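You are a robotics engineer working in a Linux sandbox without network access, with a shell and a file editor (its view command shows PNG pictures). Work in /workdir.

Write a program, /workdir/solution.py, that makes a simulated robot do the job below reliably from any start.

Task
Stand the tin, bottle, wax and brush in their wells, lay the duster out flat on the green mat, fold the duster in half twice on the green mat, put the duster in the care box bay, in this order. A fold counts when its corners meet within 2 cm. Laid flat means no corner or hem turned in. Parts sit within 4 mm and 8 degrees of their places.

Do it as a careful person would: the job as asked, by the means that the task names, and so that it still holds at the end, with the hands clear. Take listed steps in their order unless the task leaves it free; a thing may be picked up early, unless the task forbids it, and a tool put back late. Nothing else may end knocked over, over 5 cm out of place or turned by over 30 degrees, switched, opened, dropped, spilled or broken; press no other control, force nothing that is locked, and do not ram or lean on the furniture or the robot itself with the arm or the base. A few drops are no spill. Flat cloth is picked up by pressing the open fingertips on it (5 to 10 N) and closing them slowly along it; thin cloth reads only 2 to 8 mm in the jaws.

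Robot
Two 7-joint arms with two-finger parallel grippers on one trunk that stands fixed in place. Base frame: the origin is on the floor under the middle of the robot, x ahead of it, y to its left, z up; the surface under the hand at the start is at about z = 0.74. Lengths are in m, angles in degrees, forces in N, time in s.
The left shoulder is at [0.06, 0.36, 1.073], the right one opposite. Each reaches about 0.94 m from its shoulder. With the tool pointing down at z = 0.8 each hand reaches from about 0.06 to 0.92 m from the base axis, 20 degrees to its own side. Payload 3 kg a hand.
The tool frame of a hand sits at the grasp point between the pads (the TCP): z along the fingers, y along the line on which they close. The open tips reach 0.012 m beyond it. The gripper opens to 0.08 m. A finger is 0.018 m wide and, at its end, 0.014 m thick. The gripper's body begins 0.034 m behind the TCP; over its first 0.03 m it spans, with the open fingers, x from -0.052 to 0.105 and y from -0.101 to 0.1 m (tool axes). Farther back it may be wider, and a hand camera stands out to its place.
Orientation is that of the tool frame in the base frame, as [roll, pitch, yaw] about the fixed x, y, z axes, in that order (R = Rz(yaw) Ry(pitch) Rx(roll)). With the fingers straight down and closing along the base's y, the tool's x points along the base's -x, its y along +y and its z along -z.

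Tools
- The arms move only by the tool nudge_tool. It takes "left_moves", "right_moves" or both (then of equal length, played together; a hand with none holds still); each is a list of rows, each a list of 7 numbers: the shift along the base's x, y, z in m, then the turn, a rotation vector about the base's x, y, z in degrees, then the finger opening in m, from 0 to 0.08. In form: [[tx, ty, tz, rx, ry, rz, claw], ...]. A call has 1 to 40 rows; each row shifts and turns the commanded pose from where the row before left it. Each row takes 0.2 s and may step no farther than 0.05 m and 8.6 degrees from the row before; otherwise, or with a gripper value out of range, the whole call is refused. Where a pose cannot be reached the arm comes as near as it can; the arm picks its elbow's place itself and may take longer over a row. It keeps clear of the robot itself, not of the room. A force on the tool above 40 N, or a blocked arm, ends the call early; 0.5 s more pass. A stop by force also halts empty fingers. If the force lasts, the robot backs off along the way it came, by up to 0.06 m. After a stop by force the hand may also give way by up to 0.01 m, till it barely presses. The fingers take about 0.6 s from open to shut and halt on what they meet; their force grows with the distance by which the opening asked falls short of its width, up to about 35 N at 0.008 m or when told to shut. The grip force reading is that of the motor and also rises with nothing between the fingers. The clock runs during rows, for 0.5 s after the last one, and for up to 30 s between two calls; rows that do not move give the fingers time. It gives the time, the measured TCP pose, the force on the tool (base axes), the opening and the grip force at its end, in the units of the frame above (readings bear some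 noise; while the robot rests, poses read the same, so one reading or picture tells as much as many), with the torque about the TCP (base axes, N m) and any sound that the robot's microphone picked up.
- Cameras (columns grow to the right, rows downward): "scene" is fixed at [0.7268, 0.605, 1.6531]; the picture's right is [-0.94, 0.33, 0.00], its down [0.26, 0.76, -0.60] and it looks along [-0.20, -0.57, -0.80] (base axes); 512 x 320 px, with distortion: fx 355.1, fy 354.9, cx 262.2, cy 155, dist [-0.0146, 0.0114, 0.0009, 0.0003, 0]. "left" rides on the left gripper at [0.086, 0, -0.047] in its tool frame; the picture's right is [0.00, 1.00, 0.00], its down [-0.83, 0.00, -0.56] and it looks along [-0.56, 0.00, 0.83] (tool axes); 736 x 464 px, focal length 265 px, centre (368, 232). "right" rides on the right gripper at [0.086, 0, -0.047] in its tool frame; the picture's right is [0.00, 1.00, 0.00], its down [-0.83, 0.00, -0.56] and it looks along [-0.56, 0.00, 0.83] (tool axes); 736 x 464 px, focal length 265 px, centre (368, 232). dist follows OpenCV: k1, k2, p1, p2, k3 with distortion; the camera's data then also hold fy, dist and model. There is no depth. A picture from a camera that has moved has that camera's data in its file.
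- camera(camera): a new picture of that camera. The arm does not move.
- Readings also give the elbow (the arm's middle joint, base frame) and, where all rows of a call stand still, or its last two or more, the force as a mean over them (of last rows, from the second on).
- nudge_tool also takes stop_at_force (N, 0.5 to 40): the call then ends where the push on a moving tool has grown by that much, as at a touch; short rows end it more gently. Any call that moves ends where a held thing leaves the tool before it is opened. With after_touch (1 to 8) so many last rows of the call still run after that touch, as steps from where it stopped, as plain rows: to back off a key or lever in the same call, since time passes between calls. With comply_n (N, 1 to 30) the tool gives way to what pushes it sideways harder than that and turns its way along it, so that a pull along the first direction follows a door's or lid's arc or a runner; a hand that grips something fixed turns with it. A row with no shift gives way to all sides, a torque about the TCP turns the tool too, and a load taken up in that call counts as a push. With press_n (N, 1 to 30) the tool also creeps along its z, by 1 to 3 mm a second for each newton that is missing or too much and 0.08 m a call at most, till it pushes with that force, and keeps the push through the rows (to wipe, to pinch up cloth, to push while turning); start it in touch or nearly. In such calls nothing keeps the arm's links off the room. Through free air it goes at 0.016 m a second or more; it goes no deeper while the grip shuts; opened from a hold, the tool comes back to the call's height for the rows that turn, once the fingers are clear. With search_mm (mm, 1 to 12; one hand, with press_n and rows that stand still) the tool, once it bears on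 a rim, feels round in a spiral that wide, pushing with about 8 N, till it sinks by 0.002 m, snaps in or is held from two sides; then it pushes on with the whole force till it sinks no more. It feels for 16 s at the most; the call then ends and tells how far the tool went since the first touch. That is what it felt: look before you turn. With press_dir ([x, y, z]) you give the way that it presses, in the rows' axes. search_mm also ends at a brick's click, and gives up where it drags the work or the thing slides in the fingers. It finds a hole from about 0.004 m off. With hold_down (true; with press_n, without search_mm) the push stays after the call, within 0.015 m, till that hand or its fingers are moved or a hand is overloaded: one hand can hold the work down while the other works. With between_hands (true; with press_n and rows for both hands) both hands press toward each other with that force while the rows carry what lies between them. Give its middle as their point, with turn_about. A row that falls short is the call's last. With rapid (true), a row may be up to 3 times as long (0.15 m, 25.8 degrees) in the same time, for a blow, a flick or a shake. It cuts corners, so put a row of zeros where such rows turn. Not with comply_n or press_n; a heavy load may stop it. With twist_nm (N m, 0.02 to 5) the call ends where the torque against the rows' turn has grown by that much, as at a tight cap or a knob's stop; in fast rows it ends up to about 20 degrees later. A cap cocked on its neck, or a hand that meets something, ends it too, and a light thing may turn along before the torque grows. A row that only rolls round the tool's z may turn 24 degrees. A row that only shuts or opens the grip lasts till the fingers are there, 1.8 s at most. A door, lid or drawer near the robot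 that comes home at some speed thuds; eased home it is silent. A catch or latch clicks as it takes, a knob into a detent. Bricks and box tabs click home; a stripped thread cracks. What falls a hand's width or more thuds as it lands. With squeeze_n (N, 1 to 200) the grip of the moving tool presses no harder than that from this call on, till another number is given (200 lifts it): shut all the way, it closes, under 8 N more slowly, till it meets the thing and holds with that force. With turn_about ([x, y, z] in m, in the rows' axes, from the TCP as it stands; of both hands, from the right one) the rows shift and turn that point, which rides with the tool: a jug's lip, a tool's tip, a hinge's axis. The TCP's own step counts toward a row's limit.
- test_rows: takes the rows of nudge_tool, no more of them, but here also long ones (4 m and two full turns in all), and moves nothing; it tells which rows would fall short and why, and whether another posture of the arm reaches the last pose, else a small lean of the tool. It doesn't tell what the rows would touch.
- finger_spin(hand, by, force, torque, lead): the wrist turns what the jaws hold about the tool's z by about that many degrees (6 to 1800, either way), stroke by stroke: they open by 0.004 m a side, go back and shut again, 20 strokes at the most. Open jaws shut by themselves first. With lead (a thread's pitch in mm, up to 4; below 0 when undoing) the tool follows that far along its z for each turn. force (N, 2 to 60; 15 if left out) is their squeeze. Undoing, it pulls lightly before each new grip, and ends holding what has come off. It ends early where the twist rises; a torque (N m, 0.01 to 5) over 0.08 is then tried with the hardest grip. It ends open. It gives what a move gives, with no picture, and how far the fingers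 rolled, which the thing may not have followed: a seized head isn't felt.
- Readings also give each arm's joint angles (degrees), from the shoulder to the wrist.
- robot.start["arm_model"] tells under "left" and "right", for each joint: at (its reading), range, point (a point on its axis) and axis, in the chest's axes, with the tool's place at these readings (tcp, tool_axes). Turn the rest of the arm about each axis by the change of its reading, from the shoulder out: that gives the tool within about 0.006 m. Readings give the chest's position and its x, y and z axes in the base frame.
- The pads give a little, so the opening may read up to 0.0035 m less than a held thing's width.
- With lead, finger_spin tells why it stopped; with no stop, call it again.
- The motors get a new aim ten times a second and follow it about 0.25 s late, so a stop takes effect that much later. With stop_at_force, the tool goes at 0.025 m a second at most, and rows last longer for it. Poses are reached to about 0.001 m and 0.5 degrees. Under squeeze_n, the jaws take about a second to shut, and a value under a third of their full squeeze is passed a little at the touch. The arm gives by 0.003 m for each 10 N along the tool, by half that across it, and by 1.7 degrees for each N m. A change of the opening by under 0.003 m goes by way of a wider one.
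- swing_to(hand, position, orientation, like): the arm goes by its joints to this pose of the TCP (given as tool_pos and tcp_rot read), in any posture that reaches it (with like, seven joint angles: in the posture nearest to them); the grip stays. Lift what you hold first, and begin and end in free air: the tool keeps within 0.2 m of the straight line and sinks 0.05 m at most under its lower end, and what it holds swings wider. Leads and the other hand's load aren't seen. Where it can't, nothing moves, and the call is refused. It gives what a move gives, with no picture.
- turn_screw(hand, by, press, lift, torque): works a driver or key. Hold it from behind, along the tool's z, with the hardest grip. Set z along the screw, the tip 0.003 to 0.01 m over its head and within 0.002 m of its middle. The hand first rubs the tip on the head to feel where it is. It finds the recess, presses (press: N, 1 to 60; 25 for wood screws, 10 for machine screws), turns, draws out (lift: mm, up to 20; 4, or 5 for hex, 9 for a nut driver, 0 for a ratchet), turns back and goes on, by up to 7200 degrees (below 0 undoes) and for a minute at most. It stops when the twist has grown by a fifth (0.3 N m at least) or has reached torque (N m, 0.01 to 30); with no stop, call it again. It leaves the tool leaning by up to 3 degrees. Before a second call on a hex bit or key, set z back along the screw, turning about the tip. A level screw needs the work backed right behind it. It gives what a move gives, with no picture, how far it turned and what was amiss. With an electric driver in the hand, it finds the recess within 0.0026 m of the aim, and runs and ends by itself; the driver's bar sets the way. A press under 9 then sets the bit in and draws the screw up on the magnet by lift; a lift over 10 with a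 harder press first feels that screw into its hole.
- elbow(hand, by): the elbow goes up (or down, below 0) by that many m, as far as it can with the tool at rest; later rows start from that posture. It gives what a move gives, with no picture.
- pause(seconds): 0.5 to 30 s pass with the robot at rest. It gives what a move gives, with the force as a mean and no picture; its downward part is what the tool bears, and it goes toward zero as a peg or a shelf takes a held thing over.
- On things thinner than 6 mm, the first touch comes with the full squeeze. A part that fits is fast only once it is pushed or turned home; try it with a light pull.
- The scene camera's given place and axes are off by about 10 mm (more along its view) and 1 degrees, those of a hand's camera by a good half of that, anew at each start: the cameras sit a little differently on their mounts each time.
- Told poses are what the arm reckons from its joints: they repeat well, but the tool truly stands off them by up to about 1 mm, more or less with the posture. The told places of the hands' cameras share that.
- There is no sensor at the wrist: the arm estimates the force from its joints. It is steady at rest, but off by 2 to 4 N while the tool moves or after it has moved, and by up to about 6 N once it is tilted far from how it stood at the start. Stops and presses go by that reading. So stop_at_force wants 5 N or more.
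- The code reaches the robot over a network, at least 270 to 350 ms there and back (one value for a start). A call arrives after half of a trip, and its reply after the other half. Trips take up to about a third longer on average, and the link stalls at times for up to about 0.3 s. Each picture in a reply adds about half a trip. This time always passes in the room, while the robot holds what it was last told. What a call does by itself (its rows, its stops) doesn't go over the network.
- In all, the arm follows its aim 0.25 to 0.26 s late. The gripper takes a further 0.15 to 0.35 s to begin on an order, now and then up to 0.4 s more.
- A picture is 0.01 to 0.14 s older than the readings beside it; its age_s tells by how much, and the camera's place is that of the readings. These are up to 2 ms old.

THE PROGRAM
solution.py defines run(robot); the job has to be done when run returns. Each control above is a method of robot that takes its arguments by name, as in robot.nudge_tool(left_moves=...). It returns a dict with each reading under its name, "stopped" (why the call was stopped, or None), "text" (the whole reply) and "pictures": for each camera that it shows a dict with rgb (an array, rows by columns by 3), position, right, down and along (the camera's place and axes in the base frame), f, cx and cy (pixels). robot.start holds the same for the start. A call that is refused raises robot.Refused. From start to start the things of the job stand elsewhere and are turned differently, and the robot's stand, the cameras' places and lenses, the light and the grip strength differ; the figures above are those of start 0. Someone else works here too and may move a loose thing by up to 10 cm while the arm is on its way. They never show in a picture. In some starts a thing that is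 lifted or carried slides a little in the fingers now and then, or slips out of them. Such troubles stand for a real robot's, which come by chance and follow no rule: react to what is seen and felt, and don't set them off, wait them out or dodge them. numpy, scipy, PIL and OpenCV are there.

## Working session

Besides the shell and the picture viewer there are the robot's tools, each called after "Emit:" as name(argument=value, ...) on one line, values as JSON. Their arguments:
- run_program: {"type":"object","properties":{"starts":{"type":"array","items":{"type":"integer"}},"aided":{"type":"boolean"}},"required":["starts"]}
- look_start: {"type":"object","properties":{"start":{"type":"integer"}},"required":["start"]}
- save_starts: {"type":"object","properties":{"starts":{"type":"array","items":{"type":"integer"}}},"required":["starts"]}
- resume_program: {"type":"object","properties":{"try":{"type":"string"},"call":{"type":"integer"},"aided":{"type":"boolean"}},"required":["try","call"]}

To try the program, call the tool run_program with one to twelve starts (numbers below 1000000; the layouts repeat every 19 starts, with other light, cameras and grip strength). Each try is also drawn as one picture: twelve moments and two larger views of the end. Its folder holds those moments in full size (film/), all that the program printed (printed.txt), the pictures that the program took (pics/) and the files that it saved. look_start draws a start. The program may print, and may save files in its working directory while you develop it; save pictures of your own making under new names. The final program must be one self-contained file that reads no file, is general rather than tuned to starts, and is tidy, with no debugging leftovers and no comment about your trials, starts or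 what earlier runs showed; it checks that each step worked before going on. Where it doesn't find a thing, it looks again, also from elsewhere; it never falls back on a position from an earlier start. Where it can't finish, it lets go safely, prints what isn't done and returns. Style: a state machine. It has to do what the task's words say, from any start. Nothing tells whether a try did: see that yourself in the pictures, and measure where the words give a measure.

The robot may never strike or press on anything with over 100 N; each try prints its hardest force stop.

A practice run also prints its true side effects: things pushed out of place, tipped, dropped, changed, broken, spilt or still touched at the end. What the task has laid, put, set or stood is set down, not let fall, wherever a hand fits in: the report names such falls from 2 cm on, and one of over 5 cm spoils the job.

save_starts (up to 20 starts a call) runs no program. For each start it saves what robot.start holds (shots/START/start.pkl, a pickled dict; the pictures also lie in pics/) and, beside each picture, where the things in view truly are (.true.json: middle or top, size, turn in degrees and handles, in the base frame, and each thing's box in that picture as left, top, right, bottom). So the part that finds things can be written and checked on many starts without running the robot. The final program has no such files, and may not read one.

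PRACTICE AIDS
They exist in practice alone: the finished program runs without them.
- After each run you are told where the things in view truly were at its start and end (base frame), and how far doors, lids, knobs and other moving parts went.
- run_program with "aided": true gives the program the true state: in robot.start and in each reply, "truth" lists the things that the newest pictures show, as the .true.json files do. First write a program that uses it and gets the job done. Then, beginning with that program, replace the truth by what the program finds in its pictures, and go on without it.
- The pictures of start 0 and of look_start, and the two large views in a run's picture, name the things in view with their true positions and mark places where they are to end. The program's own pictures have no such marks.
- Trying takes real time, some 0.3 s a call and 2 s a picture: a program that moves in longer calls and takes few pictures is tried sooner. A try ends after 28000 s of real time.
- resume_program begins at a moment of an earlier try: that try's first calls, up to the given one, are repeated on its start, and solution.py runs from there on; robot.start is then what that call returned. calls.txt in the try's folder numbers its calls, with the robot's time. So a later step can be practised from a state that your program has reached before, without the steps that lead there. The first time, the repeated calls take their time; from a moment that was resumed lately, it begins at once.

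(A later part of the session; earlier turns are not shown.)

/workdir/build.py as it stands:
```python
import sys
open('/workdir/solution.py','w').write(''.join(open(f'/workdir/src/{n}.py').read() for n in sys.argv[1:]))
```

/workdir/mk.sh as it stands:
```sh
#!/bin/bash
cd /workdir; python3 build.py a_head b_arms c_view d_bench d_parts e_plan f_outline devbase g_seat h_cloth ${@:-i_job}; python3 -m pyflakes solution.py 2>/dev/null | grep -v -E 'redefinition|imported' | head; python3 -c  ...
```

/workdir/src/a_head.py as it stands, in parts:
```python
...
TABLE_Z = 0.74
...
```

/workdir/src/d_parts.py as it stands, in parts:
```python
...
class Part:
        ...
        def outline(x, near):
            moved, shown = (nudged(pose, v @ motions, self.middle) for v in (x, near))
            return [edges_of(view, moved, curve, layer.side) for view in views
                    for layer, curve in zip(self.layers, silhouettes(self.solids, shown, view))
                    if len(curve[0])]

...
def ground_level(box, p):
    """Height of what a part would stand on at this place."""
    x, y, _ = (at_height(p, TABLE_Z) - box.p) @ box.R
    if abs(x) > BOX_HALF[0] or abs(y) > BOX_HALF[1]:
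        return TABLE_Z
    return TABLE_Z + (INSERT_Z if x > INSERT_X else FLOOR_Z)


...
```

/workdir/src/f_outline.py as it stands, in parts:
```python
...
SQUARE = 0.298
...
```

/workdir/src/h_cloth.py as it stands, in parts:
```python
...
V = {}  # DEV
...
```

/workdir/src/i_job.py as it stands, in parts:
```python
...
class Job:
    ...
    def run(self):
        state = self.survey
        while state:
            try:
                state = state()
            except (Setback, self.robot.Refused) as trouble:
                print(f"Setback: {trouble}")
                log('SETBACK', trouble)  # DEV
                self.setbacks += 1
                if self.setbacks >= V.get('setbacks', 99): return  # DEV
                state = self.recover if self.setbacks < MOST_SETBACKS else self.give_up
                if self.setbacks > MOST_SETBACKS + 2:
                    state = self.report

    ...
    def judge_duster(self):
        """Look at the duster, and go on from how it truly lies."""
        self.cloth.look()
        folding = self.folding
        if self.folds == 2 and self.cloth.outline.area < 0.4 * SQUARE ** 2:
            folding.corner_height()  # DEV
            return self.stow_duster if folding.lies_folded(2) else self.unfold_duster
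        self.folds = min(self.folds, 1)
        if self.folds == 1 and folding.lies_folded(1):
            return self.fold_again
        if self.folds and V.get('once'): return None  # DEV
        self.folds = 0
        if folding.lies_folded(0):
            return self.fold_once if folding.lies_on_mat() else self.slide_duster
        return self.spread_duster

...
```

```bash
cd /workdir; python3 - <<'E'
def sub(p,*pairs):
    s=open(p).read()
    for a,b in pairs:
        assert s.count(a)==1,(p,a,s.count(a))
        s=s.replace(a,b)
    open(p,'w').write(s)
sub('/workdir/src/i_job.py',
('''        if self.folds == 2 and self.cloth.outline.area < 0.4 * SQUARE ** 2:
''','''        if self.folds == 2 and self.cloth.outline.area < 0.4 * SQUARE ** 2:
            if ground_level(self.bench.box, self.cloth.outline.middle) > TABLE_Z:
                return self.check_bay
'''),
('''        while state:
''','''        while state:
            if time.time() - self.robot.t0 > V.get('real', 1e9) and state == self.spread_duster: return  # DEV
'''))
E
cat > lib_sub.py <<'E'
def sub(p,*pairs):
    p=p if p.startswith('/') else f'/workdir/src/{p}.py'
    s=open(p).read()
    for a,b in pairs:
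        assert s.count(a)==1,(p,a,s.count(a))
        s=s.replace(a,b)
    open(p,'w').write(s)
E
echo "{'all':dict(layings=12,setbacks=7,cycles=2,force=1,real=2400), 45:dict(skip=1), 46:dict(skip=1), 47:dict(skip=1), 49:dict(skip=1)}" > variants.txt; ./mk.sh
```

```text
(no output)
```

Emit:
run_program(starts=[18,47,48,54,45,52,38,40,43,46,49,50], aided=true)

```text
start 18: the program ran to its end; ended at 709 s after 266 calls; force stops 0; side effects: care cloth is still touched; picture: runs/044_start18/film.png
truly, at the start (base frame, m): dubbin tin middle [0.381, 0.186, 0.754], turned -91.0 degrees; oil bottle middle [0.344, 0.274, 0.779], turned 67.0 degrees; wax block middle [0.43, -0.072, 0.757], turned 48.0 degrees; horsehair brush middle [0.374, 0.097, 0.757], turned 97.0 degrees; duster middle [0.551, -0.223, 0.758], its own corners [[0.548, -0.11, 0.741], [0.565, -0.207, 0.741], [0.641, -0.331, 0.741], [0.472, -0.206, 0.741]], 27% lying open; green mat top [0.528, -0.18, 0.74], turned -90.0 degrees; care box bay top [0.541, 0.145, 0.746], turned -90.0 degrees; wooden care box middle [0.578, 0.145, 0.753], turned -90.0 degrees; pocket panel middle [0.618, -0.495, 0.759], turned -90.0 degrees; order box lid flap middle [0.548, 0.487, 0.741], turned to 0.0 degrees (shut 90.0, open 0.0); flap panel middle [0.708, -0.495, 0.759], turned -90.0 degrees; ring tab middle [0.813, -0.417, 0.759], turned -90.0 degrees; panel rest middle [0.723, -0.495, 0.748], turned -90.0 degrees
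truly, at the end (base frame, m): horsehair brush middle [0.677, 0.061, 0.763], turned 90.0 degrees; duster middle [0.544, -0.185, 0.742], its own corners [[0.412, -0.04, 0.755], [0.685, -0.047, 0.754], [0.686, -0.335, 0.746], [0.401, -0.313, 0.741]], 93% lying open; green mat top [0.528, -0.18, 0.74], turned -90.0 degrees; wooden care box middle [0.578, 0.146, 0.753], turned -90.0 degrees; pocket panel middle [0.62, -0.497, 0.759], turned -99.0 degrees; flap panel middle [0.708, -0.495, 0.759], turned -90.0 degrees; panel rest middle [0.723, -0.495, 0.748], turned -90.0 degrees; ring tab middle [0.813, -0.417, 0.759], turned -90.0 degrees; cat badge middle [0.81, -0.495, 0.759], turned -90.0 degrees
truly, parts that move: order box lid flap turns from 90 (shut) to 0 (open) degrees: 0 at the start, 0 to 0 on the way, 0 at the end; order box right lid wing turns from 90 (shut) to 0 (open) degrees: 0 at the start, 0 to 0 on the way, 0 at the end; order box right back ear turns from 90 (shut) to 0 (open) degrees: 0 at the start, 0 to 0 on the way, 0 at the end; order box lid turns from 90 (shut) to 0 (open) degrees: 0 at the start, 0 to 0 on the way, 0 at the end; order box back wall turns from 90 (shut) to 0 (open) degrees: -0 at the start, -0 to -0 on the way, -0 at the end; order box right side turns from 90 (shut) to 0 (open) degrees: 0 at the start, 0 to 0 on the way, 0 at the end; order box left lid wing turns from 90 (shut) to 0 (open) degrees: 0 at the start, 0 to 0 on the way, 0 at the end; order box left back ear turns from 90 (shut) to 0 (open) degrees: 0 at the start, 0 to 0 on the way, 0 at the end
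Setback: the brush is not squarely in the jaws
Setback: stopped in row 14 (right hand): the held thing left the tool; the commanded pose is now the measured one
Setback: stopped in row 10 (right hand): the held thing left the tool; the commanded pose is now the measured one
Setback: stopped in row 10 (left hand): the held thing left the tool; the commanded pose is now the measured one
Setback: stopped in row 10 (right hand): the held thing left the tool; the commanded pose is now the measured one
Setback: stopped in row 12 (left hand): the held thing left the tool; the commanded pose is now the measured one
Setback: stopped in row 11 (left hand): the held thing left the tool; the commanded pose is now the measured one

start 47: the program ran to its end; ended at 772 s after 240 calls; force stops 0; side effects: none; picture: runs/044_start47/film.png
truly, at the start (base frame, m): dubbin tin middle [0.49, 0.147, 0.754], turned -65.0 degrees; oil bottle middle [0.472, 0.238, 0.779], turned -149.0 degrees; wax block middle [0.578, 0.203, 0.757], turned 14.0 degrees; horsehair brush middle [0.536, -0.051, 0.757], turned -78.0 degrees; duster middle [0.676, -0.335, 0.756], its own corners [[0.683, -0.201, 0.745], [0.684, -0.308, 0.741], [0.772, -0.44, 0.741], [0.565, -0.34, 0.741]], 33% lying open; green mat top [0.678, -0.28, 0.74], turned -90.0 degrees; care box bay top [0.691, 0.045, 0.746], turned -90.0 degrees; wooden care box middle [0.728, 0.045, 0.753], turned -90.0 degrees; order box lid flap middle [0.698, 0.388, 0.741], turned to 0.0 degrees (shut 90.0, open 0.0)
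truly, at the end (base frame, m): dubbin tin middle [0.49, 0.147, 0.754], turned -65.0 degrees; oil bottle middle [0.472, 0.238, 0.779], turned -149.0 degrees; wax block middle [0.578, 0.203, 0.757], turned 14.0 degrees; horsehair brush middle [0.536, -0.051, 0.757], turned -78.0 degrees; duster middle [0.667, -0.26, 0.752], its own corners [[0.763, -0.407, 0.756], [0.561, -0.26, 0.741], [0.783, -0.113, 0.757], [0.535, -0.239, 0.768]], 40% lying open; green mat top [0.678, -0.28, 0.74], turned -90.0 degrees; care box bay top [0.691, 0.045, 0.746], turned -90.0 degrees
truly, parts that move: order box lid flap turns from 90 (shut) to 0 (open) degrees: 0 at the start, 0 to 0 on the way, 0 at the end; order box right back ear turns from 90 (shut) to 0 (open) degrees: 0 at the start, 0 to 0 on the way, 0 at the end; order box right lid wing turns from 90 (shut) to 0 (open) degrees: 0 at the start, 0 to 0 on the way, 0 at the end; order box right side turns from 90 (shut) to 0 (open) degrees: 0 at the start, 0 to 0 on the way, 0 at the end; order box back wall turns from 90 (shut) to 0 (open) degrees: -0 at the start, -0 to -0 on the way, -0 at the end; order box lid turns from 90 (shut) to 0 (open) degrees: 0 at the start, 0 to 0 on the way, 0 at the end
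Setback: the left arm fell short
Setback: stopped in row 13 (right hand): the held thing left the tool; the commanded pose is now the measured one

start 48: the program ran to its end; ended at 750 s after 281 calls; force stops 0; side effects: none; picture: runs/044_start48/film.png
truly, at the start (base frame, m): dubbin tin middle [0.609, 0.21, 0.754], turned 82.0 degrees; oil bottle middle [0.536, 0.047, 0.779], turned -109.0 degrees; wax block middle [0.552, -0.011, 0.757], turned 105.0 degrees; horsehair brush middle [0.666, -0.189, 0.757], turned 180.0 degrees; duster middle [0.721, -0.299, 0.761], its own corners [[0.653, -0.223, 0.744], [0.713, -0.289, 0.741], [0.836, -0.356, 0.746], [0.659, -0.288, 0.741]], 24% lying open; green mat top [0.728, -0.28, 0.74], turned -90.0 degrees; care box bay top [0.741, 0.045, 0.746], turned -90.0 degrees; wooden care box middle [0.778, 0.045, 0.753], turned -90.0 degrees; order box lid flap middle [0.748, 0.387, 0.741], turned to 0.0 degrees (shut 90.0, open 0.0)
truly, at the end (base frame, m): dubbin tin middle [0.878, 0.125, 0.76], turned 75.0 degrees; oil bottle middle [0.878, 0.063, 0.785], turned -112.0 degrees; wax block middle [0.878, 0.011, 0.763], turned 90.0 degrees; horsehair brush middle [0.878, -0.039, 0.763], turned -89.0 degrees; duster middle [0.716, -0.244, 0.749], its own corners [[0.706, -0.441, 0.742], [0.693, -0.263, 0.749], [0.824, -0.156, 0.752], [0.568, -0.204, 0.741]], 51% lying open; green mat top [0.728, -0.28, 0.74], turned -90.0 degrees; care box bay top [0.741, 0.045, 0.746], turned -90.0 degrees; order box right back ear middle [0.63, 0.6, 0.741], turned to 0.0 degrees (shut 90.0, open 0.0); order box right lid wing middle [0.639, 0.488, 0.741], turned to 0.0 degrees (shut 90.0, open 0.0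); order box right side middle [0.63, 0.711, 0.741], turned to 0.0 degrees (shut 90.0, open 0.0); order box right front ear middle [0.63, 0.823, 0.741], turned to -0.0 degrees (shut 90.0, open 0.0); order box back wall middle [0.748, 0.599, 0.741], turned to -0.0 degrees (shut 90.0, open 0.0)
truly, parts that move: order box lid flap turns from 90 (shut) to 0 (open) degrees: 0 at the start, 0 to 0 on the way, 0 at the end; order box right back ear turns from 90 (shut) to 0 (open) degrees: 0 at the start, 0 to 0 on the way, 0 at the end; order box right lid wing turns from 90 (shut) to 0 (open) degrees: 0 at the start, 0 to 0 on the way, 0 at the end; order box right side turns from 90 (shut) to 0 (open) degrees: 0 at the start, 0 to 0 on the way, 0 at the end; order box back wall turns from 90 (shut) to 0 (open) degrees: -0 at the start, -0 to -0 on the way, -0 at the end; order box lid turns from 90 (shut) to 0 (open) degrees: 0 at the start, 0 to 0 on the way, 0 at the end; order box left lid wing turns from 90 (shut) to 0 (open) degrees: 0 at the start, 0 to 0 on the way, 0 at the end; order box right front ear turns from 90 (shut) to 0 (open) degrees: -0 at the start, -0 to -0 on the way, -0 at the end
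Setback: stopped in row 12 (right hand): the held thing left the tool; the commanded pose is now the measured one
Setback: stopped in row 12 (left hand): the held thing left the tool; the commanded pose is now the measured one
Setback: stopped in row 12 (right hand): the held thing left the tool; the commanded pose is now the measured one
Setback: stopped in row 10 (left hand): the held thing left the tool; the commanded pose is now the measured one

start 54: the program ran to its end; ended at 825 s after 300 calls; force stops 0; side effects: none; picture: runs/044_start54/film.png
truly, at the start (base frame, m): dubbin tin middle [0.524, 0.155, 0.754], turned -172.0 degrees; oil bottle middle [0.522, 0.254, 0.779], turned -57.0 degrees; wax block middle [0.509, -0.002, 0.757], turned 143.0 degrees; horsehair brush middle [0.535, -0.196, 0.757], turned 7.0 degrees; duster middle [0.695, -0.283, 0.759], its own corners [[0.69, -0.174, 0.742], [0.703, -0.276, 0.741], [0.78, -0.371, 0.741], [0.642, -0.239, 0.764]], 19% lying open; green mat top [0.678, -0.23, 0.74], turned -90.0 degrees; care box bay top [0.691, 0.095, 0.746], turned -90.0 degrees; pocket panel middle [0.768, -0.545, 0.759], turned -90.0 degrees; wooden care box middle [0.728, 0.095, 0.753], turned -90.0 degrees; flap panel middle [0.858, -0.545, 0.759], turned -90.0 degrees
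truly, at the end (base frame, m): dubbin tin middle [0.832, 0.173, 0.76], turned -177.0 degrees; oil bottle middle [0.832, 0.108, 0.785], turned 126.0 degrees; wax block middle [0.832, 0.057, 0.763], turned 90.0 degrees; horsehair brush middle [0.831, 0.007, 0.763], turned 88.0 degrees; duster middle [0.673, -0.19, 0.744], its own corners [[0.737, -0.341, 0.779], [0.539, -0.289, 0.741], [0.573, -0.019, 0.75], [0.694, -0.1, 0.742]], 75% lying open; green mat top [0.678, -0.23, 0.74], turned -90.0 degrees; care box bay top [0.696, 0.095, 0.746], turned -91.0 degrees; order box right back ear middle [0.58, 0.65, 0.741], turned to 0.0 degrees (shut 90.0, open 0.0); order box right lid wing middle [0.589, 0.538, 0.741], turned to 0.0 degrees (shut 90.0, open 0.0); order box right side middle [0.58, 0.761, 0.741], turned to 0.0 degrees (shut 90.0, open 0.0); order box lid middle [0.698, 0.541, 0.741], turned to 0.0 degrees (shut 90.0, open 0.0); order box back wall middle [0.698, 0.649, 0.741], turned to -0.0 degrees (shut 90.0, open 0.0); order box lid flap middle [0.698, 0.438, 0.741], turned to 0.0 degrees (shut 90.0, open 0.0); order box right front ear middle [0.58, 0.873, 0.741], turned to -0.0 degrees (shut 90.0, open 0.0); order box middle [0.698, 0.761, 0.741], turned 180.0 degrees
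truly, parts that move: order box right back ear turns from 90 (shut) to 0 (open) degrees: 0 at the start, 0 to 0 on the way, 0 at the end; order box right lid wing turns from 90 (shut) to 0 (open) degrees: 0 at the start, 0 to 0 on the way, 0 at the end; order box right side turns from 90 (shut) to 0 (open) degrees: 0 at the start, 0 to 0 on the way, 0 at the end; order box lid turns from 90 (shut) to 0 (open) degrees: 0 at the start, 0 to 0 on the way, 0 at the end; order box back wall turns from 90 (shut) to 0 (open) degrees: -0 at the start, -0 to -0 on the way, -0 at the end; order box lid flap turns from 90 (shut) to 0 (open) degrees: 0 at the start, 0 to 0 on the way, 0 at the end; order box right front ear turns from 90 (shut) to 0 (open) degrees: -0 at the start, -0 to -0 on the way, -0 at the end; order box left lid wing turns from 90 (shut) to 0 (open) degrees: 0 at the start, 0 to 0 on the way, 0 at the end
Setback: stopped in row 4 (left hand): the held thing left the tool; the commanded pose is now the measured one
Setback: stopped in row 12 (left hand): the held thing left the tool; the commanded pose is now the measured one

start 45: the program ran to its end; ended at 791 s after 247 calls; force stops 0; side effects: none; picture: runs/044_start45/film.png
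truly, at the start (base frame, m): dubbin tin middle [0.538, 0.155, 0.754], turned -83.0 degrees; oil bottle middle [0.626, 0.274, 0.779], turned -161.0 degrees; wax block middle [0.545, 0.091, 0.757], turned -13.0 degrees; horsehair brush middle [0.506, 0.237, 0.757], turned 115.0 degrees; duster middle [0.71, -0.206, 0.761], its own corners [[0.635, -0.095, 0.744], [0.692, -0.233, 0.741], [0.85, -0.225, 0.741], [0.631, -0.231, 0.754]], 22% lying open; green mat top [0.678, -0.23, 0.74], turned -90.0 degrees; care box bay top [0.691, 0.095, 0.746], turned -90.0 degrees; wooden care box middle [0.728, 0.095, 0.753], turned -90.0 degrees; order box lid flap middle [0.698, 0.437, 0.741], turned to 0.0 degrees (shut 90.0, open 0.0); pocket panel middle [0.768, -0.545, 0.759], turned -90.0 degrees
truly, at the end (base frame, m): dubbin tin middle [0.538, 0.155, 0.754], turned -83.0 degrees; oil bottle middle [0.626, 0.274, 0.779], turned -161.0 degrees; wax block middle [0.545, 0.091, 0.757], turned -13.0 degrees; horsehair brush middle [0.506, 0.237, 0.757], turned 115.0 degrees; duster middle [0.577, -0.286, 0.75], its own corners [[0.66, -0.131, 0.741], [0.603, -0.244, 0.759], [0.536, -0.471, 0.765], [0.588, -0.23, 0.741]], 41% lying open; green mat top [0.678, -0.23, 0.74], turned -90.0 degrees; care box bay top [0.691, 0.095, 0.746], turned -90.0 degrees
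truly, parts that move: order box lid flap turns from 90 (shut) to 0 (open) degrees: 0 at the start, 0 to 0 on the way, 0 at the end; order box right lid wing turns from 90 (shut) to 0 (open) degrees: 0 at the start, 0 to 0 on the way, 0 at the end; order box lid turns from 90 (shut) to 0 (open) degrees: 0 at the start, 0 to 0 on the way, 0 at the end; order box back wall turns from 90 (shut) to 0 (open) degrees: -0 at the start, -0 to -0 on the way, -0 at the end; order box right back ear turns from 90 (shut) to 0 (open) degrees: 0 at the start, 0 to 0 on the way, 0 at the end; order box right side turns from 90 (shut) to 0 (open) degrees: 0 at the start, 0 to 0 on the way, 0 at the end
Setback: the fingers did not take up the cloth
Setback: the left arm fell short
Setback: the left arm fell short

start 52: the program ran to its end; ended at 696 s after 248 calls; force stops 0; side effects: none; picture: runs/044_start52/film.png
truly, at the start (base frame, m): dubbin tin middle [0.573, 0.184, 0.754], turned -171.0 degrees; oil bottle middle [0.716, 0.011, 0.779], turned -123.0 degrees; wax block middle [0.608, -0.015, 0.757], turned 136.0 degrees; horsehair brush middle [0.562, 0.104, 0.757], turned 153.0 degrees; duster middle [0.757, -0.147, 0.765], its own corners [[0.695, -0.063, 0.741], [0.755, -0.146, 0.741], [0.881, -0.18, 0.748], [0.701, -0.137, 0.741]], 18% lying open; green mat top [0.728, -0.13, 0.74], turned -90.0 degrees; care box bay top [0.741, 0.195, 0.746], turned -90.0 degrees; wooden care box middle [0.778, 0.195, 0.753], turned -90.0 degrees
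truly, at the end (base frame, m): dubbin tin middle [0.88, 0.27, 0.76], turned 175.0 degrees; oil bottle middle [0.879, 0.205, 0.785], turned -131.0 degrees; wax block middle [0.879, 0.154, 0.763], turned 90.0 degrees; horsehair brush middle [0.878, 0.105, 0.763], turned 90.0 degrees; duster middle [0.682, -0.101, 0.742], its own corners [[0.832, -0.242, 0.741], [0.543, -0.246, 0.741], [0.536, 0.044, 0.75], [0.818, 0.045, 0.754]], 97% lying open; green mat top [0.728, -0.13, 0.74], turned -90.0 degrees; care box bay top [0.743, 0.189, 0.746], turned -90.0 degrees; order box right lid wing middle [0.639, 0.638, 0.741], turned to 0.0 degrees (shut 90.0, open 0.0); order box right back ear middle [0.63, 0.75, 0.741], turned to 0.0 degrees (shut 90.0, open 0.0); order box lid flap middle [0.748, 0.537, 0.741], turned to 0.0 degrees (shut 90.0, open 0.0)
truly, parts that move: order box right lid wing turns from 90 (shut) to 0 (open) degrees: 0 at the start, 0 to 0 on the way, 0 at the end; order box right back ear turns from 90 (shut) to 0 (open) degrees: 0 at the start, 0 to 0 on the way, 0 at the end; order box lid flap turns from 90 (shut) to 0 (open) degrees: 0 at the start, 0 to 0 on the way, 0 at the end; order box left lid wing turns from 90 (shut) to 0 (open) degrees: 0 at the start, 0 to 0 on the way, 0 at the end; order box lid turns from 90 (shut) to 0 (open) degrees: 0 at the start, 0 to 0 on the way, 0 at the end
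Setback: the fingers did not take up the cloth
Setback: the fingers did not take up the cloth

start 38: the program ran to its end; ended at 963 s after 329 calls; force stops 0; side effects: none; picture: runs/044_start38/film.png
truly, at the start (base frame, m): dubbin tin middle [0.516, -0.059, 0.754], turned -47.0 degrees; oil bottle middle [0.491, 0.395, 0.779], turned 116.0 degrees; wax block middle [0.525, 0.259, 0.757], turned 28.0 degrees; horsehair brush middle [0.511, 0.152, 0.757], turned -6.0 degrees; duster middle [0.75, -0.063, 0.759], its own corners [[0.72, 0.035, 0.741], [0.735, -0.064, 0.741], [0.814, -0.114, 0.755], [0.663, -0.088, 0.741]], 23% lying open; green mat top [0.678, -0.08, 0.74], turned -90.0 degrees; care box bay top [0.691, 0.245, 0.746], turned -90.0 degrees; wooden care box middle [0.728, 0.245, 0.753], turned -90.0 degrees; pocket panel middle [0.768, -0.395, 0.759], turned -90.0 degrees
truly, at the end (base frame, m): dubbin tin middle [0.827, 0.327, 0.76], turned -55.0 degrees; oil bottle middle [0.828, 0.264, 0.785], turned 116.0 degrees; wax block middle [0.829, 0.212, 0.763], turned 90.0 degrees; horsehair brush middle [0.826, 0.161, 0.763], turned 90.0 degrees; duster middle [0.659, -0.084, 0.742], its own corners [[0.52, -0.238, 0.741], [0.51, 0.059, 0.743], [0.804, 0.062, 0.747], [0.785, -0.203, 0.761]], 96% lying open; green mat top [0.678, -0.08, 0.74], turned -90.0 degrees; care box bay top [0.691, 0.246, 0.746], turned -90.0 degrees; order box right lid wing middle [0.589, 0.688, 0.741], turned to 0.0 degrees (shut 90.0, open 0.0); order box right back ear middle [0.58, 0.8, 0.741], turned to 0.0 degrees (shut 90.0, open 0.0); order box lid flap middle [0.698, 0.587, 0.741], turned to 0.0 degrees (shut 90.0, open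 0.0); order box lid middle [0.698, 0.691, 0.741], turned to 0.0 degrees (shut 90.0, open 0.0)
truly, parts that move: order box right lid wing turns from 90 (shut) to 0 (open) degrees: 0 at the start, 0 to 0 on the way, 0 at the end; order box right back ear turns from 90 (shut) to 0 (open) degrees: 0 at the start, 0 to 0 on the way, 0 at the end; order box lid flap turns from 90 (shut) to 0 (open) degrees: 0 at the start, 0 to 0 on the way, 0 at the end; order box lid turns from 90 (shut) to 0 (open) degrees: 0 at the start, 0 to 0 on the way, 0 at the end; order box left lid wing turns from 90 (shut) to 0 (open) degrees: 0 at the start, 0 to 0 on the way, 0 at the end
Setback: the left arm fell short

start 40: the program ran to its end; ended at 960 s after 315 calls; force stops 0; side effects: none; picture: runs/044_start40/film.png
truly, at the start (base frame, m): dubbin tin middle [0.391, 0.13, 0.754], turned 131.0 degrees; oil bottle middle [0.426, 0.237, 0.779], turned -109.0 degrees; wax block middle [0.51, -0.164, 0.757], turned -140.0 degrees; horsehair brush middle [0.411, 0.017, 0.757], turned 117.0 degrees; duster middle [0.588, -0.202, 0.761], its own corners [[0.581, -0.094, 0.741], [0.581, -0.187, 0.741], [0.673, -0.309, 0.747], [0.543, -0.158, 0.75]], 19% lying open; green mat top [0.578, -0.23, 0.74], turned -90.0 degrees; care box bay top [0.591, 0.095, 0.746], turned -90.0 degrees; wooden care box middle [0.628, 0.095, 0.753], turned -90.0 degrees; pocket panel middle [0.668, -0.545, 0.759], turned -90.0 degrees; order box lid flap middle [0.598, 0.438, 0.741], turned to 0.0 degrees (shut 90.0, open 0.0); flap panel middle [0.758, -0.545, 0.759], turned -90.0 degrees; panel rest middle [0.773, -0.545, 0.748], turned -90.0 degrees
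truly, at the end (base frame, m): dubbin tin middle [0.731, 0.175, 0.76], turned 121.0 degrees; oil bottle middle [0.731, 0.111, 0.785], turned -103.0 degrees; wax block middle [0.731, 0.063, 0.763], turned -89.0 degrees; horsehair brush middle [0.731, 0.01, 0.763], turned 90.0 degrees; duster middle [0.579, 0.081, 0.754], its own corners [[0.509, -0.002, 0.755], [0.506, 0.012, 0.747], [0.549, 0.019, 0.758], [0.506, 0.01, 0.754]], 26% lying open; green mat top [0.578, -0.23, 0.74], turned -90.0 degrees; care box bay top [0.593, 0.095, 0.746], turned -90.0 degrees; wooden care box middle [0.63, 0.095, 0.753], turned -90.0 degrees; pocket panel middle [0.668, -0.545, 0.759], turned -90.0 degrees; order box lid flap middle [0.598, 0.438, 0.741], turned to 0.0 degrees (shut 90.0, open 0.0); flap panel middle [0.758, -0.545, 0.759], turned -90.0 degrees
truly, parts that move: order box lid flap turns from 90 (shut) to 0 (open) degrees: 0 at the start, 0 to 0 on the way, 0 at the end; order box right lid wing turns from 90 (shut) to 0 (open) degrees: 0 at the start, 0 to 0 on the way, 0 at the end; order box lid turns from 90 (shut) to 0 (open) degrees: 0 at the start, 0 to 0 on the way, 0 at the end; order box back wall turns from 90 (shut) to 0 (open) degrees: -0 at the start, -0 to -0 on the way, -0 at the end; order box left lid wing turns from 90 (shut) to 0 (open) degrees: 0 at the start, 0 to 0 on the way, 0 at the end; order box left back ear turns from 90 (shut) to 0 (open) degrees: 0 at the start, 0 to 0 on the way, 0 at the end; order box right back ear turns from 90 (shut) to 0 (open) degrees: 0 at the start, 0 to 0 on the way, 0 at the end; order box right side turns from 90 (shut) to 0 (open) degrees: 0 at the start, 0 to 0 on the way, 0 at the end
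Setback: the fingers did not take up the cloth
Setback: the fingers did not take up the cloth

start 43: the program ran to its end; ended at 124 s after 56 calls; force stops 0; side effects: none; picture: runs/044_start43/film.png
truly, at the start (base frame, m): dubbin tin middle [0.53, 0.37, 0.754], turned -20.0 degrees; oil bottle middle [0.655, 0.374, 0.779], turned 52.0 degrees; wax block middle [0.611, -0.05, 0.757], turned -94.0 degrees; horsehair brush middle [0.499, 0.119, 0.757], turned 158.0 degrees; duster middle [0.729, -0.168, 0.761], its own corners [[0.71, -0.056, 0.744], [0.734, -0.153, 0.741], [0.825, -0.261, 0.741], [0.676, -0.123, 0.77]], 19% lying open; green mat top [0.678, -0.13, 0.74], turned -90.0 degrees; care box bay top [0.691, 0.195, 0.746], turned -90.0 degrees; wooden care box middle [0.728, 0.195, 0.753], turned -90.0 degrees; pocket panel middle [0.768, -0.445, 0.759], turned -90.0 degrees; flap panel middle [0.858, -0.445, 0.759], turned -90.0 degrees
truly, at the end (base frame, m): dubbin tin middle [0.828, 0.276, 0.76], turned -28.0 degrees; oil bottle middle [0.796, 0.212, 0.773], turned 91.0 degrees; wax block middle [0.611, -0.05, 0.757], turned -94.0 degrees; horsehair brush middle [0.499, 0.119, 0.757], turned 158.0 degrees; duster middle [0.729, -0.168, 0.761], its own corners [[0.71, -0.056, 0.744], [0.734, -0.153, 0.741], [0.825, -0.261, 0.741], [0.676, -0.123, 0.77]], 19% lying open; green mat top [0.678, -0.13, 0.74], turned -90.0 degrees; care box bay top [0.691, 0.195, 0.746], turned -90.0 degrees; wooden care box middle [0.728, 0.195, 0.753], turned -90.0 degrees
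truly, parts that move: order box right lid wing turns from 90 (shut) to 0 (open) degrees: 0 at the start, 0 to 0 on the way, 0 at the end; order box right back ear turns from 90 (shut) to 0 (open) degrees: 0 at the start, 0 to 0 on the way, 0 at the end; order box lid flap turns from 90 (shut) to 0 (open) degrees: 0 at the start, 0 to 0 on the way, 0 at the end; order box lid turns from 90 (shut) to 0 (open) degrees: 0 at the start, 0 to 0 on the way, 0 at the end; order box back wall turns from 90 (shut) to 0 (open) degrees: -0 at the start, -0 to -0 on the way, -0 at the end; order box left lid wing turns from 90 (shut) to 0 (open) degrees: 0 at the start, 0 to 0 on the way, 0 at the end; order box left back ear turns from 90 (shut) to 0 (open) degrees: 0 at the start, 0 to 0 on the way, 0 at the end
Setback: the bottle has slipped out of the jaws
Setback: no grip is open on the bottle
Setback: no grip is open on the bottle
Setback: no grip is open on the bottle
Setback: no grip is open on the bottle
Setback: no grip is open on the bottle
Setback: no grip is open on the bottle

start 46: the program ran to its end; ended at 743 s after 239 calls; force stops 0; side effects: none; picture: runs/044_start46/film.png
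truly, at the start (base frame, m): dubbin tin middle [0.371, 0.16, 0.754], turned -75.0 degrees; oil bottle middle [0.418, 0.233, 0.779], turned -56.0 degrees; wax block middle [0.428, 0.323, 0.757], turned 18.0 degrees; horsehair brush middle [0.427, 0.025, 0.757], turned 47.0 degrees; duster middle [0.543, -0.191, 0.764], its own corners [[0.525, -0.079, 0.741], [0.509, -0.202, 0.741], [0.632, -0.244, 0.743], [0.49, -0.17, 0.755]], 17% lying open; green mat top [0.578, -0.18, 0.74], turned -90.0 degrees; care box bay top [0.591, 0.145, 0.746], turned -90.0 degrees; wooden care box middle [0.628, 0.145, 0.753], turned -90.0 degrees; pocket panel middle [0.668, -0.495, 0.759], turned -90.0 degrees; order box lid flap middle [0.598, 0.487, 0.741], turned to 0.0 degrees (shut 90.0, open 0.0); flap panel middle [0.758, -0.495, 0.759], turned -90.0 degrees; ring tab middle [0.863, -0.417, 0.759], turned -90.0 degrees; panel rest middle [0.773, -0.495, 0.748], turned -90.0 degrees; order box right lid wing middle [0.489, 0.588, 0.741], turned to 0.0 degrees (shut 90.0, open 0.0); order box lid middle [0.598, 0.591, 0.741], turned to 0.0 degrees (shut 90.0, open 0.0); cat badge middle [0.86, -0.495, 0.759], turned -90.0 degrees
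truly, at the end (base frame, m): dubbin tin middle [0.371, 0.16, 0.754], turned -75.0 degrees; oil bottle middle [0.418, 0.233, 0.779], turned -56.0 degrees; wax block middle [0.428, 0.323, 0.757], turned 18.0 degrees; horsehair brush middle [0.433, 0.069, 0.757], turned 112.0 degrees; duster middle [0.577, 0.132, 0.76], its own corners [[0.517, 0.077, 0.755], [0.499, 0.09, 0.747], [0.493, 0.076, 0.756], [0.505, 0.104, 0.756]], 19% lying open; green mat top [0.578, -0.18, 0.74], turned -90.0 degrees; care box bay top [0.591, 0.145, 0.746], turned -90.0 degrees; wooden care box middle [0.628, 0.145, 0.753], turned -90.0 degrees; pocket panel middle [0.668, -0.495, 0.759], turned -90.0 degrees; order box lid flap middle [0.598, 0.487, 0.741], turned to 0.0 degrees (shut 90.0, open 0.0)
truly, parts that move: order box lid flap turns from 90 (shut) to 0 (open) degrees: 0 at the start, 0 to 0 on the way, 0 at the end; order box right lid wing turns from 90 (shut) to 0 (open) degrees: 0 at the start, 0 to 0 on the way, 0 at the end; order box lid turns from 90 (shut) to 0 (open) degrees: 0 at the start, 0 to 0 on the way, 0 at the end; order box right back ear turns from 90 (shut) to 0 (open) degrees: 0 at the start, 0 to 0 on the way, 0 at the end; order box back wall turns from 90 (shut) to 0 (open) degrees: -0 at the start, -0 to -0 on the way, -0 at the end; order box right side turns from 90 (shut) to 0 (open) degrees: 0 at the start, 0 to 0 on the way, 0 at the end; order box left lid wing turns from 90 (shut) to 0 (open) degrees: 0 at the start, 0 to 0 on the way, 0 at the end; order box left back ear turns from 90 (shut) to 0 (open) degrees: 0 at the start, 0 to 0 on the way, 0 at the end
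Setback: the left arm fell short

start 49: the program ran to its end; ended at 829 s after 279 calls; force stops 0; side effects: none; picture: runs/044_start49/film.png
truly, at the start (base frame, m): dubbin tin middle [0.524, 0.153, 0.754], turned 169.0 degrees; oil bottle middle [0.675, 0.319, 0.779], turned 73.0 degrees; wax block middle [0.489, 0.268, 0.757], turned 35.0 degrees; horsehair brush middle [0.498, 0.059, 0.757], turned -84.0 degrees; duster middle [0.719, -0.186, 0.758], its own corners [[0.664, -0.093, 0.741], [0.699, -0.185, 0.741], [0.818, -0.222, 0.745], [0.643, -0.239, 0.741]], 24% lying open; green mat top [0.678, -0.18, 0.74], turned -90.0 degrees; care box bay top [0.691, 0.145, 0.746], turned -90.0 degrees; wooden care box middle [0.728, 0.145, 0.753], turned -90.0 degrees; order box lid flap middle [0.698, 0.487, 0.741], turned to 0.0 degrees (shut 90.0, open 0.0); pocket panel middle [0.768, -0.495, 0.759], turned -90.0 degrees
truly, at the end (base frame, m): dubbin tin middle [0.524, 0.153, 0.754], turned 169.0 degrees; oil bottle middle [0.675, 0.319, 0.779], turned 73.0 degrees; wax block middle [0.489, 0.268, 0.757], turned 35.0 degrees; horsehair brush middle [0.498, 0.062, 0.757], turned -77.0 degrees; duster middle [0.68, 0.133, 0.753], its own corners [[0.602, 0.065, 0.76], [0.64, 0.103, 0.749], [0.61, 0.079, 0.767], [0.605, 0.067, 0.757]], 25% lying open; green mat top [0.678, -0.18, 0.74], turned -90.0 degrees; care box bay top [0.691, 0.145, 0.746], turned -90.0 degrees; wooden care box middle [0.728, 0.145, 0.753], turned -90.0 degrees; order box lid flap middle [0.698, 0.487, 0.741], turned to 0.0 degrees (shut 90.0, open 0.0)
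truly, parts that move: order box lid flap turns from 90 (shut) to 0 (open) degrees: 0 at the start, 0 to 0 on the way, 0 at the end; order box right lid wing turns from 90 (shut) to 0 (open) degrees: 0 at the start, 0 to 0 on the way, 0 at the end; order box right back ear turns from 90 (shut) to 0 (open) degrees: 0 at the start, 0 to 0 on the way, 0 at the end; order box right side turns from 90 (shut) to 0 (open) degrees: 0 at the start, 0 to 0 on the way, 0 at the end; order box lid turns from 90 (shut) to 0 (open) degrees: 0 at the start, 0 to 0 on the way, 0 at the end; order box back wall turns from 90 (shut) to 0 (open) degrees: -0 at the start, -0 to -0 on the way, -0 at the end; order box left lid wing turns from 90 (shut) to 0 (open) degrees: 0 at the start, 0 to 0 on the way, 0 at the end
Setback: the left arm fell short
Setback: the left arm fell short
Setback: stopped in row 12 (right hand): the held thing left the tool; the commanded pose is now the measured one
Setback: stopped in row 12 (left hand): the held thing left the tool; the commanded pose is now the measured one
Setback: the fingers did not take up the cloth
Setback: stopped in row 12 (left hand): the held thing left the tool; the commanded pose is now the measured one

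start 50: the program ran to its end; ended at 761 s after 256 calls; force stops 0; side effects: none; picture: runs/044_start50/film.png
truly, at the start (base frame, m): dubbin tin middle [0.479, 0.256, 0.754], turned -147.0 degrees; oil bottle middle [0.433, 0.134, 0.779], turned 16.0 degrees; wax block middle [0.491, 0.123, 0.757], turned 145.0 degrees; horsehair brush middle [0.565, -0.031, 0.757], turned -8.0 degrees; duster middle [0.645, -0.151, 0.76], its own corners [[0.632, -0.042, 0.741], [0.654, -0.131, 0.741], [0.739, -0.244, 0.747], [0.575, -0.118, 0.741]], 22% lying open; green mat top [0.628, -0.13, 0.74], turned -90.0 degrees; care box bay top [0.641, 0.195, 0.746], turned -90.0 degrees; wooden care box middle [0.678, 0.195, 0.753], turned -90.0 degrees; pocket panel middle [0.718, -0.445, 0.759], turned -90.0 degrees
truly, at the end (base frame, m): dubbin tin middle [0.779, 0.278, 0.76], turned -154.0 degrees; oil bottle middle [0.777, 0.215, 0.785], turned 10.0 degrees; wax block middle [0.78, 0.165, 0.763], turned 92.0 degrees; horsehair brush middle [0.778, 0.114, 0.763], turned 91.0 degrees; duster middle [0.633, 0.185, 0.754], its own corners [[0.565, 0.104, 0.748], [0.567, 0.138, 0.749], [0.577, 0.104, 0.749], [0.569, 0.126, 0.766]], 26% lying open; green mat top [0.628, -0.13, 0.74], turned -90.0 degrees; care box bay top [0.642, 0.196, 0.746], turned -89.0 degrees; wooden care box middle [0.679, 0.197, 0.753], turned -89.0 degrees; order box lid flap middle [0.648, 0.537, 0.741], turned to 0.0 degrees (shut 90.0, open 0.0); pocket panel middle [0.718, -0.445, 0.759], turned -90.0 degrees
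truly, parts that move: order box right lid wing turns from 90 (shut) to 0 (open) degrees: 0 at the start, 0 to 0 on the way, 0 at the end; order box right back ear turns from 90 (shut) to 0 (open) degrees: 0 at the start, 0 to 0 on the way, 0 at the end; order box lid flap turns from 90 (shut) to 0 (open) degrees: 0 at the start, 0 to 0 on the way, 0 at the end; order box lid turns from 90 (shut) to 0 (open) degrees: 0 at the start, 0 to 0 on the way, 0 at the end; order box back wall turns from 90 (shut) to 0 (open) degrees: -0 at the start, -0 to -0 on the way, -0 at the end; order box right side turns from 90 (shut) to 0 (open) degrees: 0 at the start, 0 to 0 on the way, 0 at the end; order box left lid wing turns from 90 (shut) to 0 (open) degrees: 0 at the start, 0 to 0 on the way, 0 at the end
Setback: the fingers did not take up the cloth
```

```bash
cd /workdir; cat show.sh; for d in runs/044_*; do echo "== $d"; grep -v '^#\|^outline\|^seated\|^noted\|^correction\|^plan\|^close\|^sight\|^inserted\|^overview\|^survey\|^VAR' $d/log.txt | grep -E '^ACT|^SETB|all [0-9]|pairs|^in bay|^corner h' | sed -E 's/.*top [0-9.]+ (all|pairs)/\1/; s/^ACT (hem|tip|drag).*/\1/; s/SETBACK stopped in row ([0-9]+) \((l|r).*left the tool.*/SLIP\2\1/; s/SETBACK the /!/; s/^ACT //; s/^corner height [-0-9.]+ ([-0-9]+).*/h\1/; s/^in bay (\w+).*/bay\1/' | tr '\n' ';' ; echo; done
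```

```text
#!/bin/bash
# show.sh run-glob : the log lines that are not robot calls (plus stopped calls)
for d in $(ls -d runs/$1 | sort -V); do echo "== $d"; grep -v '^#[0-9]* pic' $d/log.txt | grep -E -v '^#.*(\] +|\} )$' | sed -E 's/([0-9]\.[0-9]{3})[0-9]+/\1/g; s/, /,/g' | grep -E "${2:-.}" | cut -c1-${3:-200}; done
== runs/044_start18
!brush is not squarely in the jaws;SLIPr14;SLIPr10;tip;hem;tip;SLIPl10;tip;hem;SLIPr10;hem;SLIPl12;hem;hem;hem;SLIPl11;
== runs/044_start38
tip;tip;tip;hem;fold1;pairs [13. 22.];pairs [11. 12.];pairs [11. 12.];fold2;pairs [12. 34.];all 46;all 33;h14;stow;all 35;all 37;all 36;h9;bayTrue;unfold;all 37;tip;hem;hem;hem;!left arm fell short;hem;hem;hem;hem;
== runs/044_start40
tip;!fingers did not take up the cloth;tip;hem;fold1;pairs [18. 23.];pairs [5. 7.];pairs [5. 7.];fold2;pairs [ 7. 26.];all 63;all 17;h10;stow;all 19;all 11;all 10;h7;bayTrue;unfold;all 12;tip;tip;hem;tip;slide;fold1;pairs [37. 58.];pairs [33. 41.];pairs [34. 43.];fold2;pairs [34. 44.];!fingers did not take up the cloth;pairs [34. 42.];fold2;pairs [34. 45.];all 48;all 44;h2;stow;all 42;all 44;all 45;h2;bayTrue;unfold;
== runs/044_start43
!bottle has slipped out of the jaws;SETBACK no grip is open on the bottle;SETBACK no grip is open on the bottle;SETBACK no grip is open on the bottle;SETBACK no grip is open on the bottle;SETBACK no grip is open on the bottle;SETBACK no grip is open on the bottle;
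== runs/044_start45
tip;!fingers did not take up the cloth;tip;tip;tip;!left arm fell short;tip;hem;slide;fold1;pairs [10. 21.];pairs [ 6. 11.];pairs [ 6. 10.];fold2;pairs [10. 30.];all 54;all 27;h9;stow;all 24;all 29;all 28;h10;bayTrue;unfold;all 36;tip;hem;hem;hem;hem;!left arm fell short;
== runs/044_start46
tip;!left arm fell short;drag;tip;tip;hem;hem;slide;fold1;pairs [11. 15.];pairs [6. 9.];pairs [7. 9.];fold2;pairs [7. 9.];all 76;all 16;h13;stow;all 16;all 19;all 18;h8;bayTrue;unfold;all 14;tip;hem;hem;fold1;pairs [ 7. 13.];pairs [8. 9.];pairs [8. 9.];fold2;pairs [10. 18.];all 61;all 31;h20;stow;all 33;all 33;all 30;h8;bayTrue;unfold;
== runs/044_start47
drag;tip;hem;hem;tip;slide;fold1;pairs [26. 56.];pairs [25. 38.];pairs [26. 40.];fold2;pairs [26. 31.];all 49;all 41;h18;stow;all 42;all 46;all 45;h14;bayTrue;unfold;all 51;pairs [39. 39.];tip;pairs [17. 41.];tip;tip;!left arm fell short;tip;SLIPr13;drag;tip;
== runs/044_start48
drag;drag;tip;SLIPr12;tip;tip;SLIPl12;tip;tip;SLIPr12;drag;tip;hem;tip;SLIPl10;tip;
== runs/044_start49
tip;hem;!left arm fell short;hem;!left arm fell short;hem;SLIPr12;hem;fold1;pairs [14. 18.];pairs [5. 7.];pairs [5. 7.];fold2;pairs [ 5. 24.];all 71;all 28;h14;stow;all 8;all 17;all 18;h-1;bayTrue;unfold;all 15;tip;hem;SLIPl12;tip;!fingers did not take up the cloth;hem;hem;SLIPl12;tip;hem;fold1;pairs [11. 26.];pairs [ 8. 16.];pairs [ 8. 15.];fold2;pairs [ 7. 22.];all 60;all 53;h17;stow;all 53;all 55;all 55;h8;bayTrue;unfold;
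== runs/044_start50
tip;!fingers did not take up the cloth;tip;tip;fold1;pairs [10. 25.];pairs [ 5. 14.];pairs [ 5. 13.];fold2;pairs [ 5. 44.];all 73;all 19;h7;stow;all 19;all 17;all 16;h4;bayTrue;unfold;all 26;tip;hem;fold1;pairs [32. 54.];pairs [22. 44.];pairs [21. 44.];fold2;pairs [43. 50.];all 84;all 41;h23;stow;all 39;all 35;all 35;h12;bayTrue;unfold;
== runs/044_start52
tip;!fingers did not take up the cloth;tip;tip;tip;!fingers did not take up the cloth;drag;tip;tip;tip;slide;hem;hem;slide;
== runs/044_start54
SLIPl4;tip;hem;drag;tip;hem;drag;tip;hem;hem;tip;hem;SLIPl12;tip;
```

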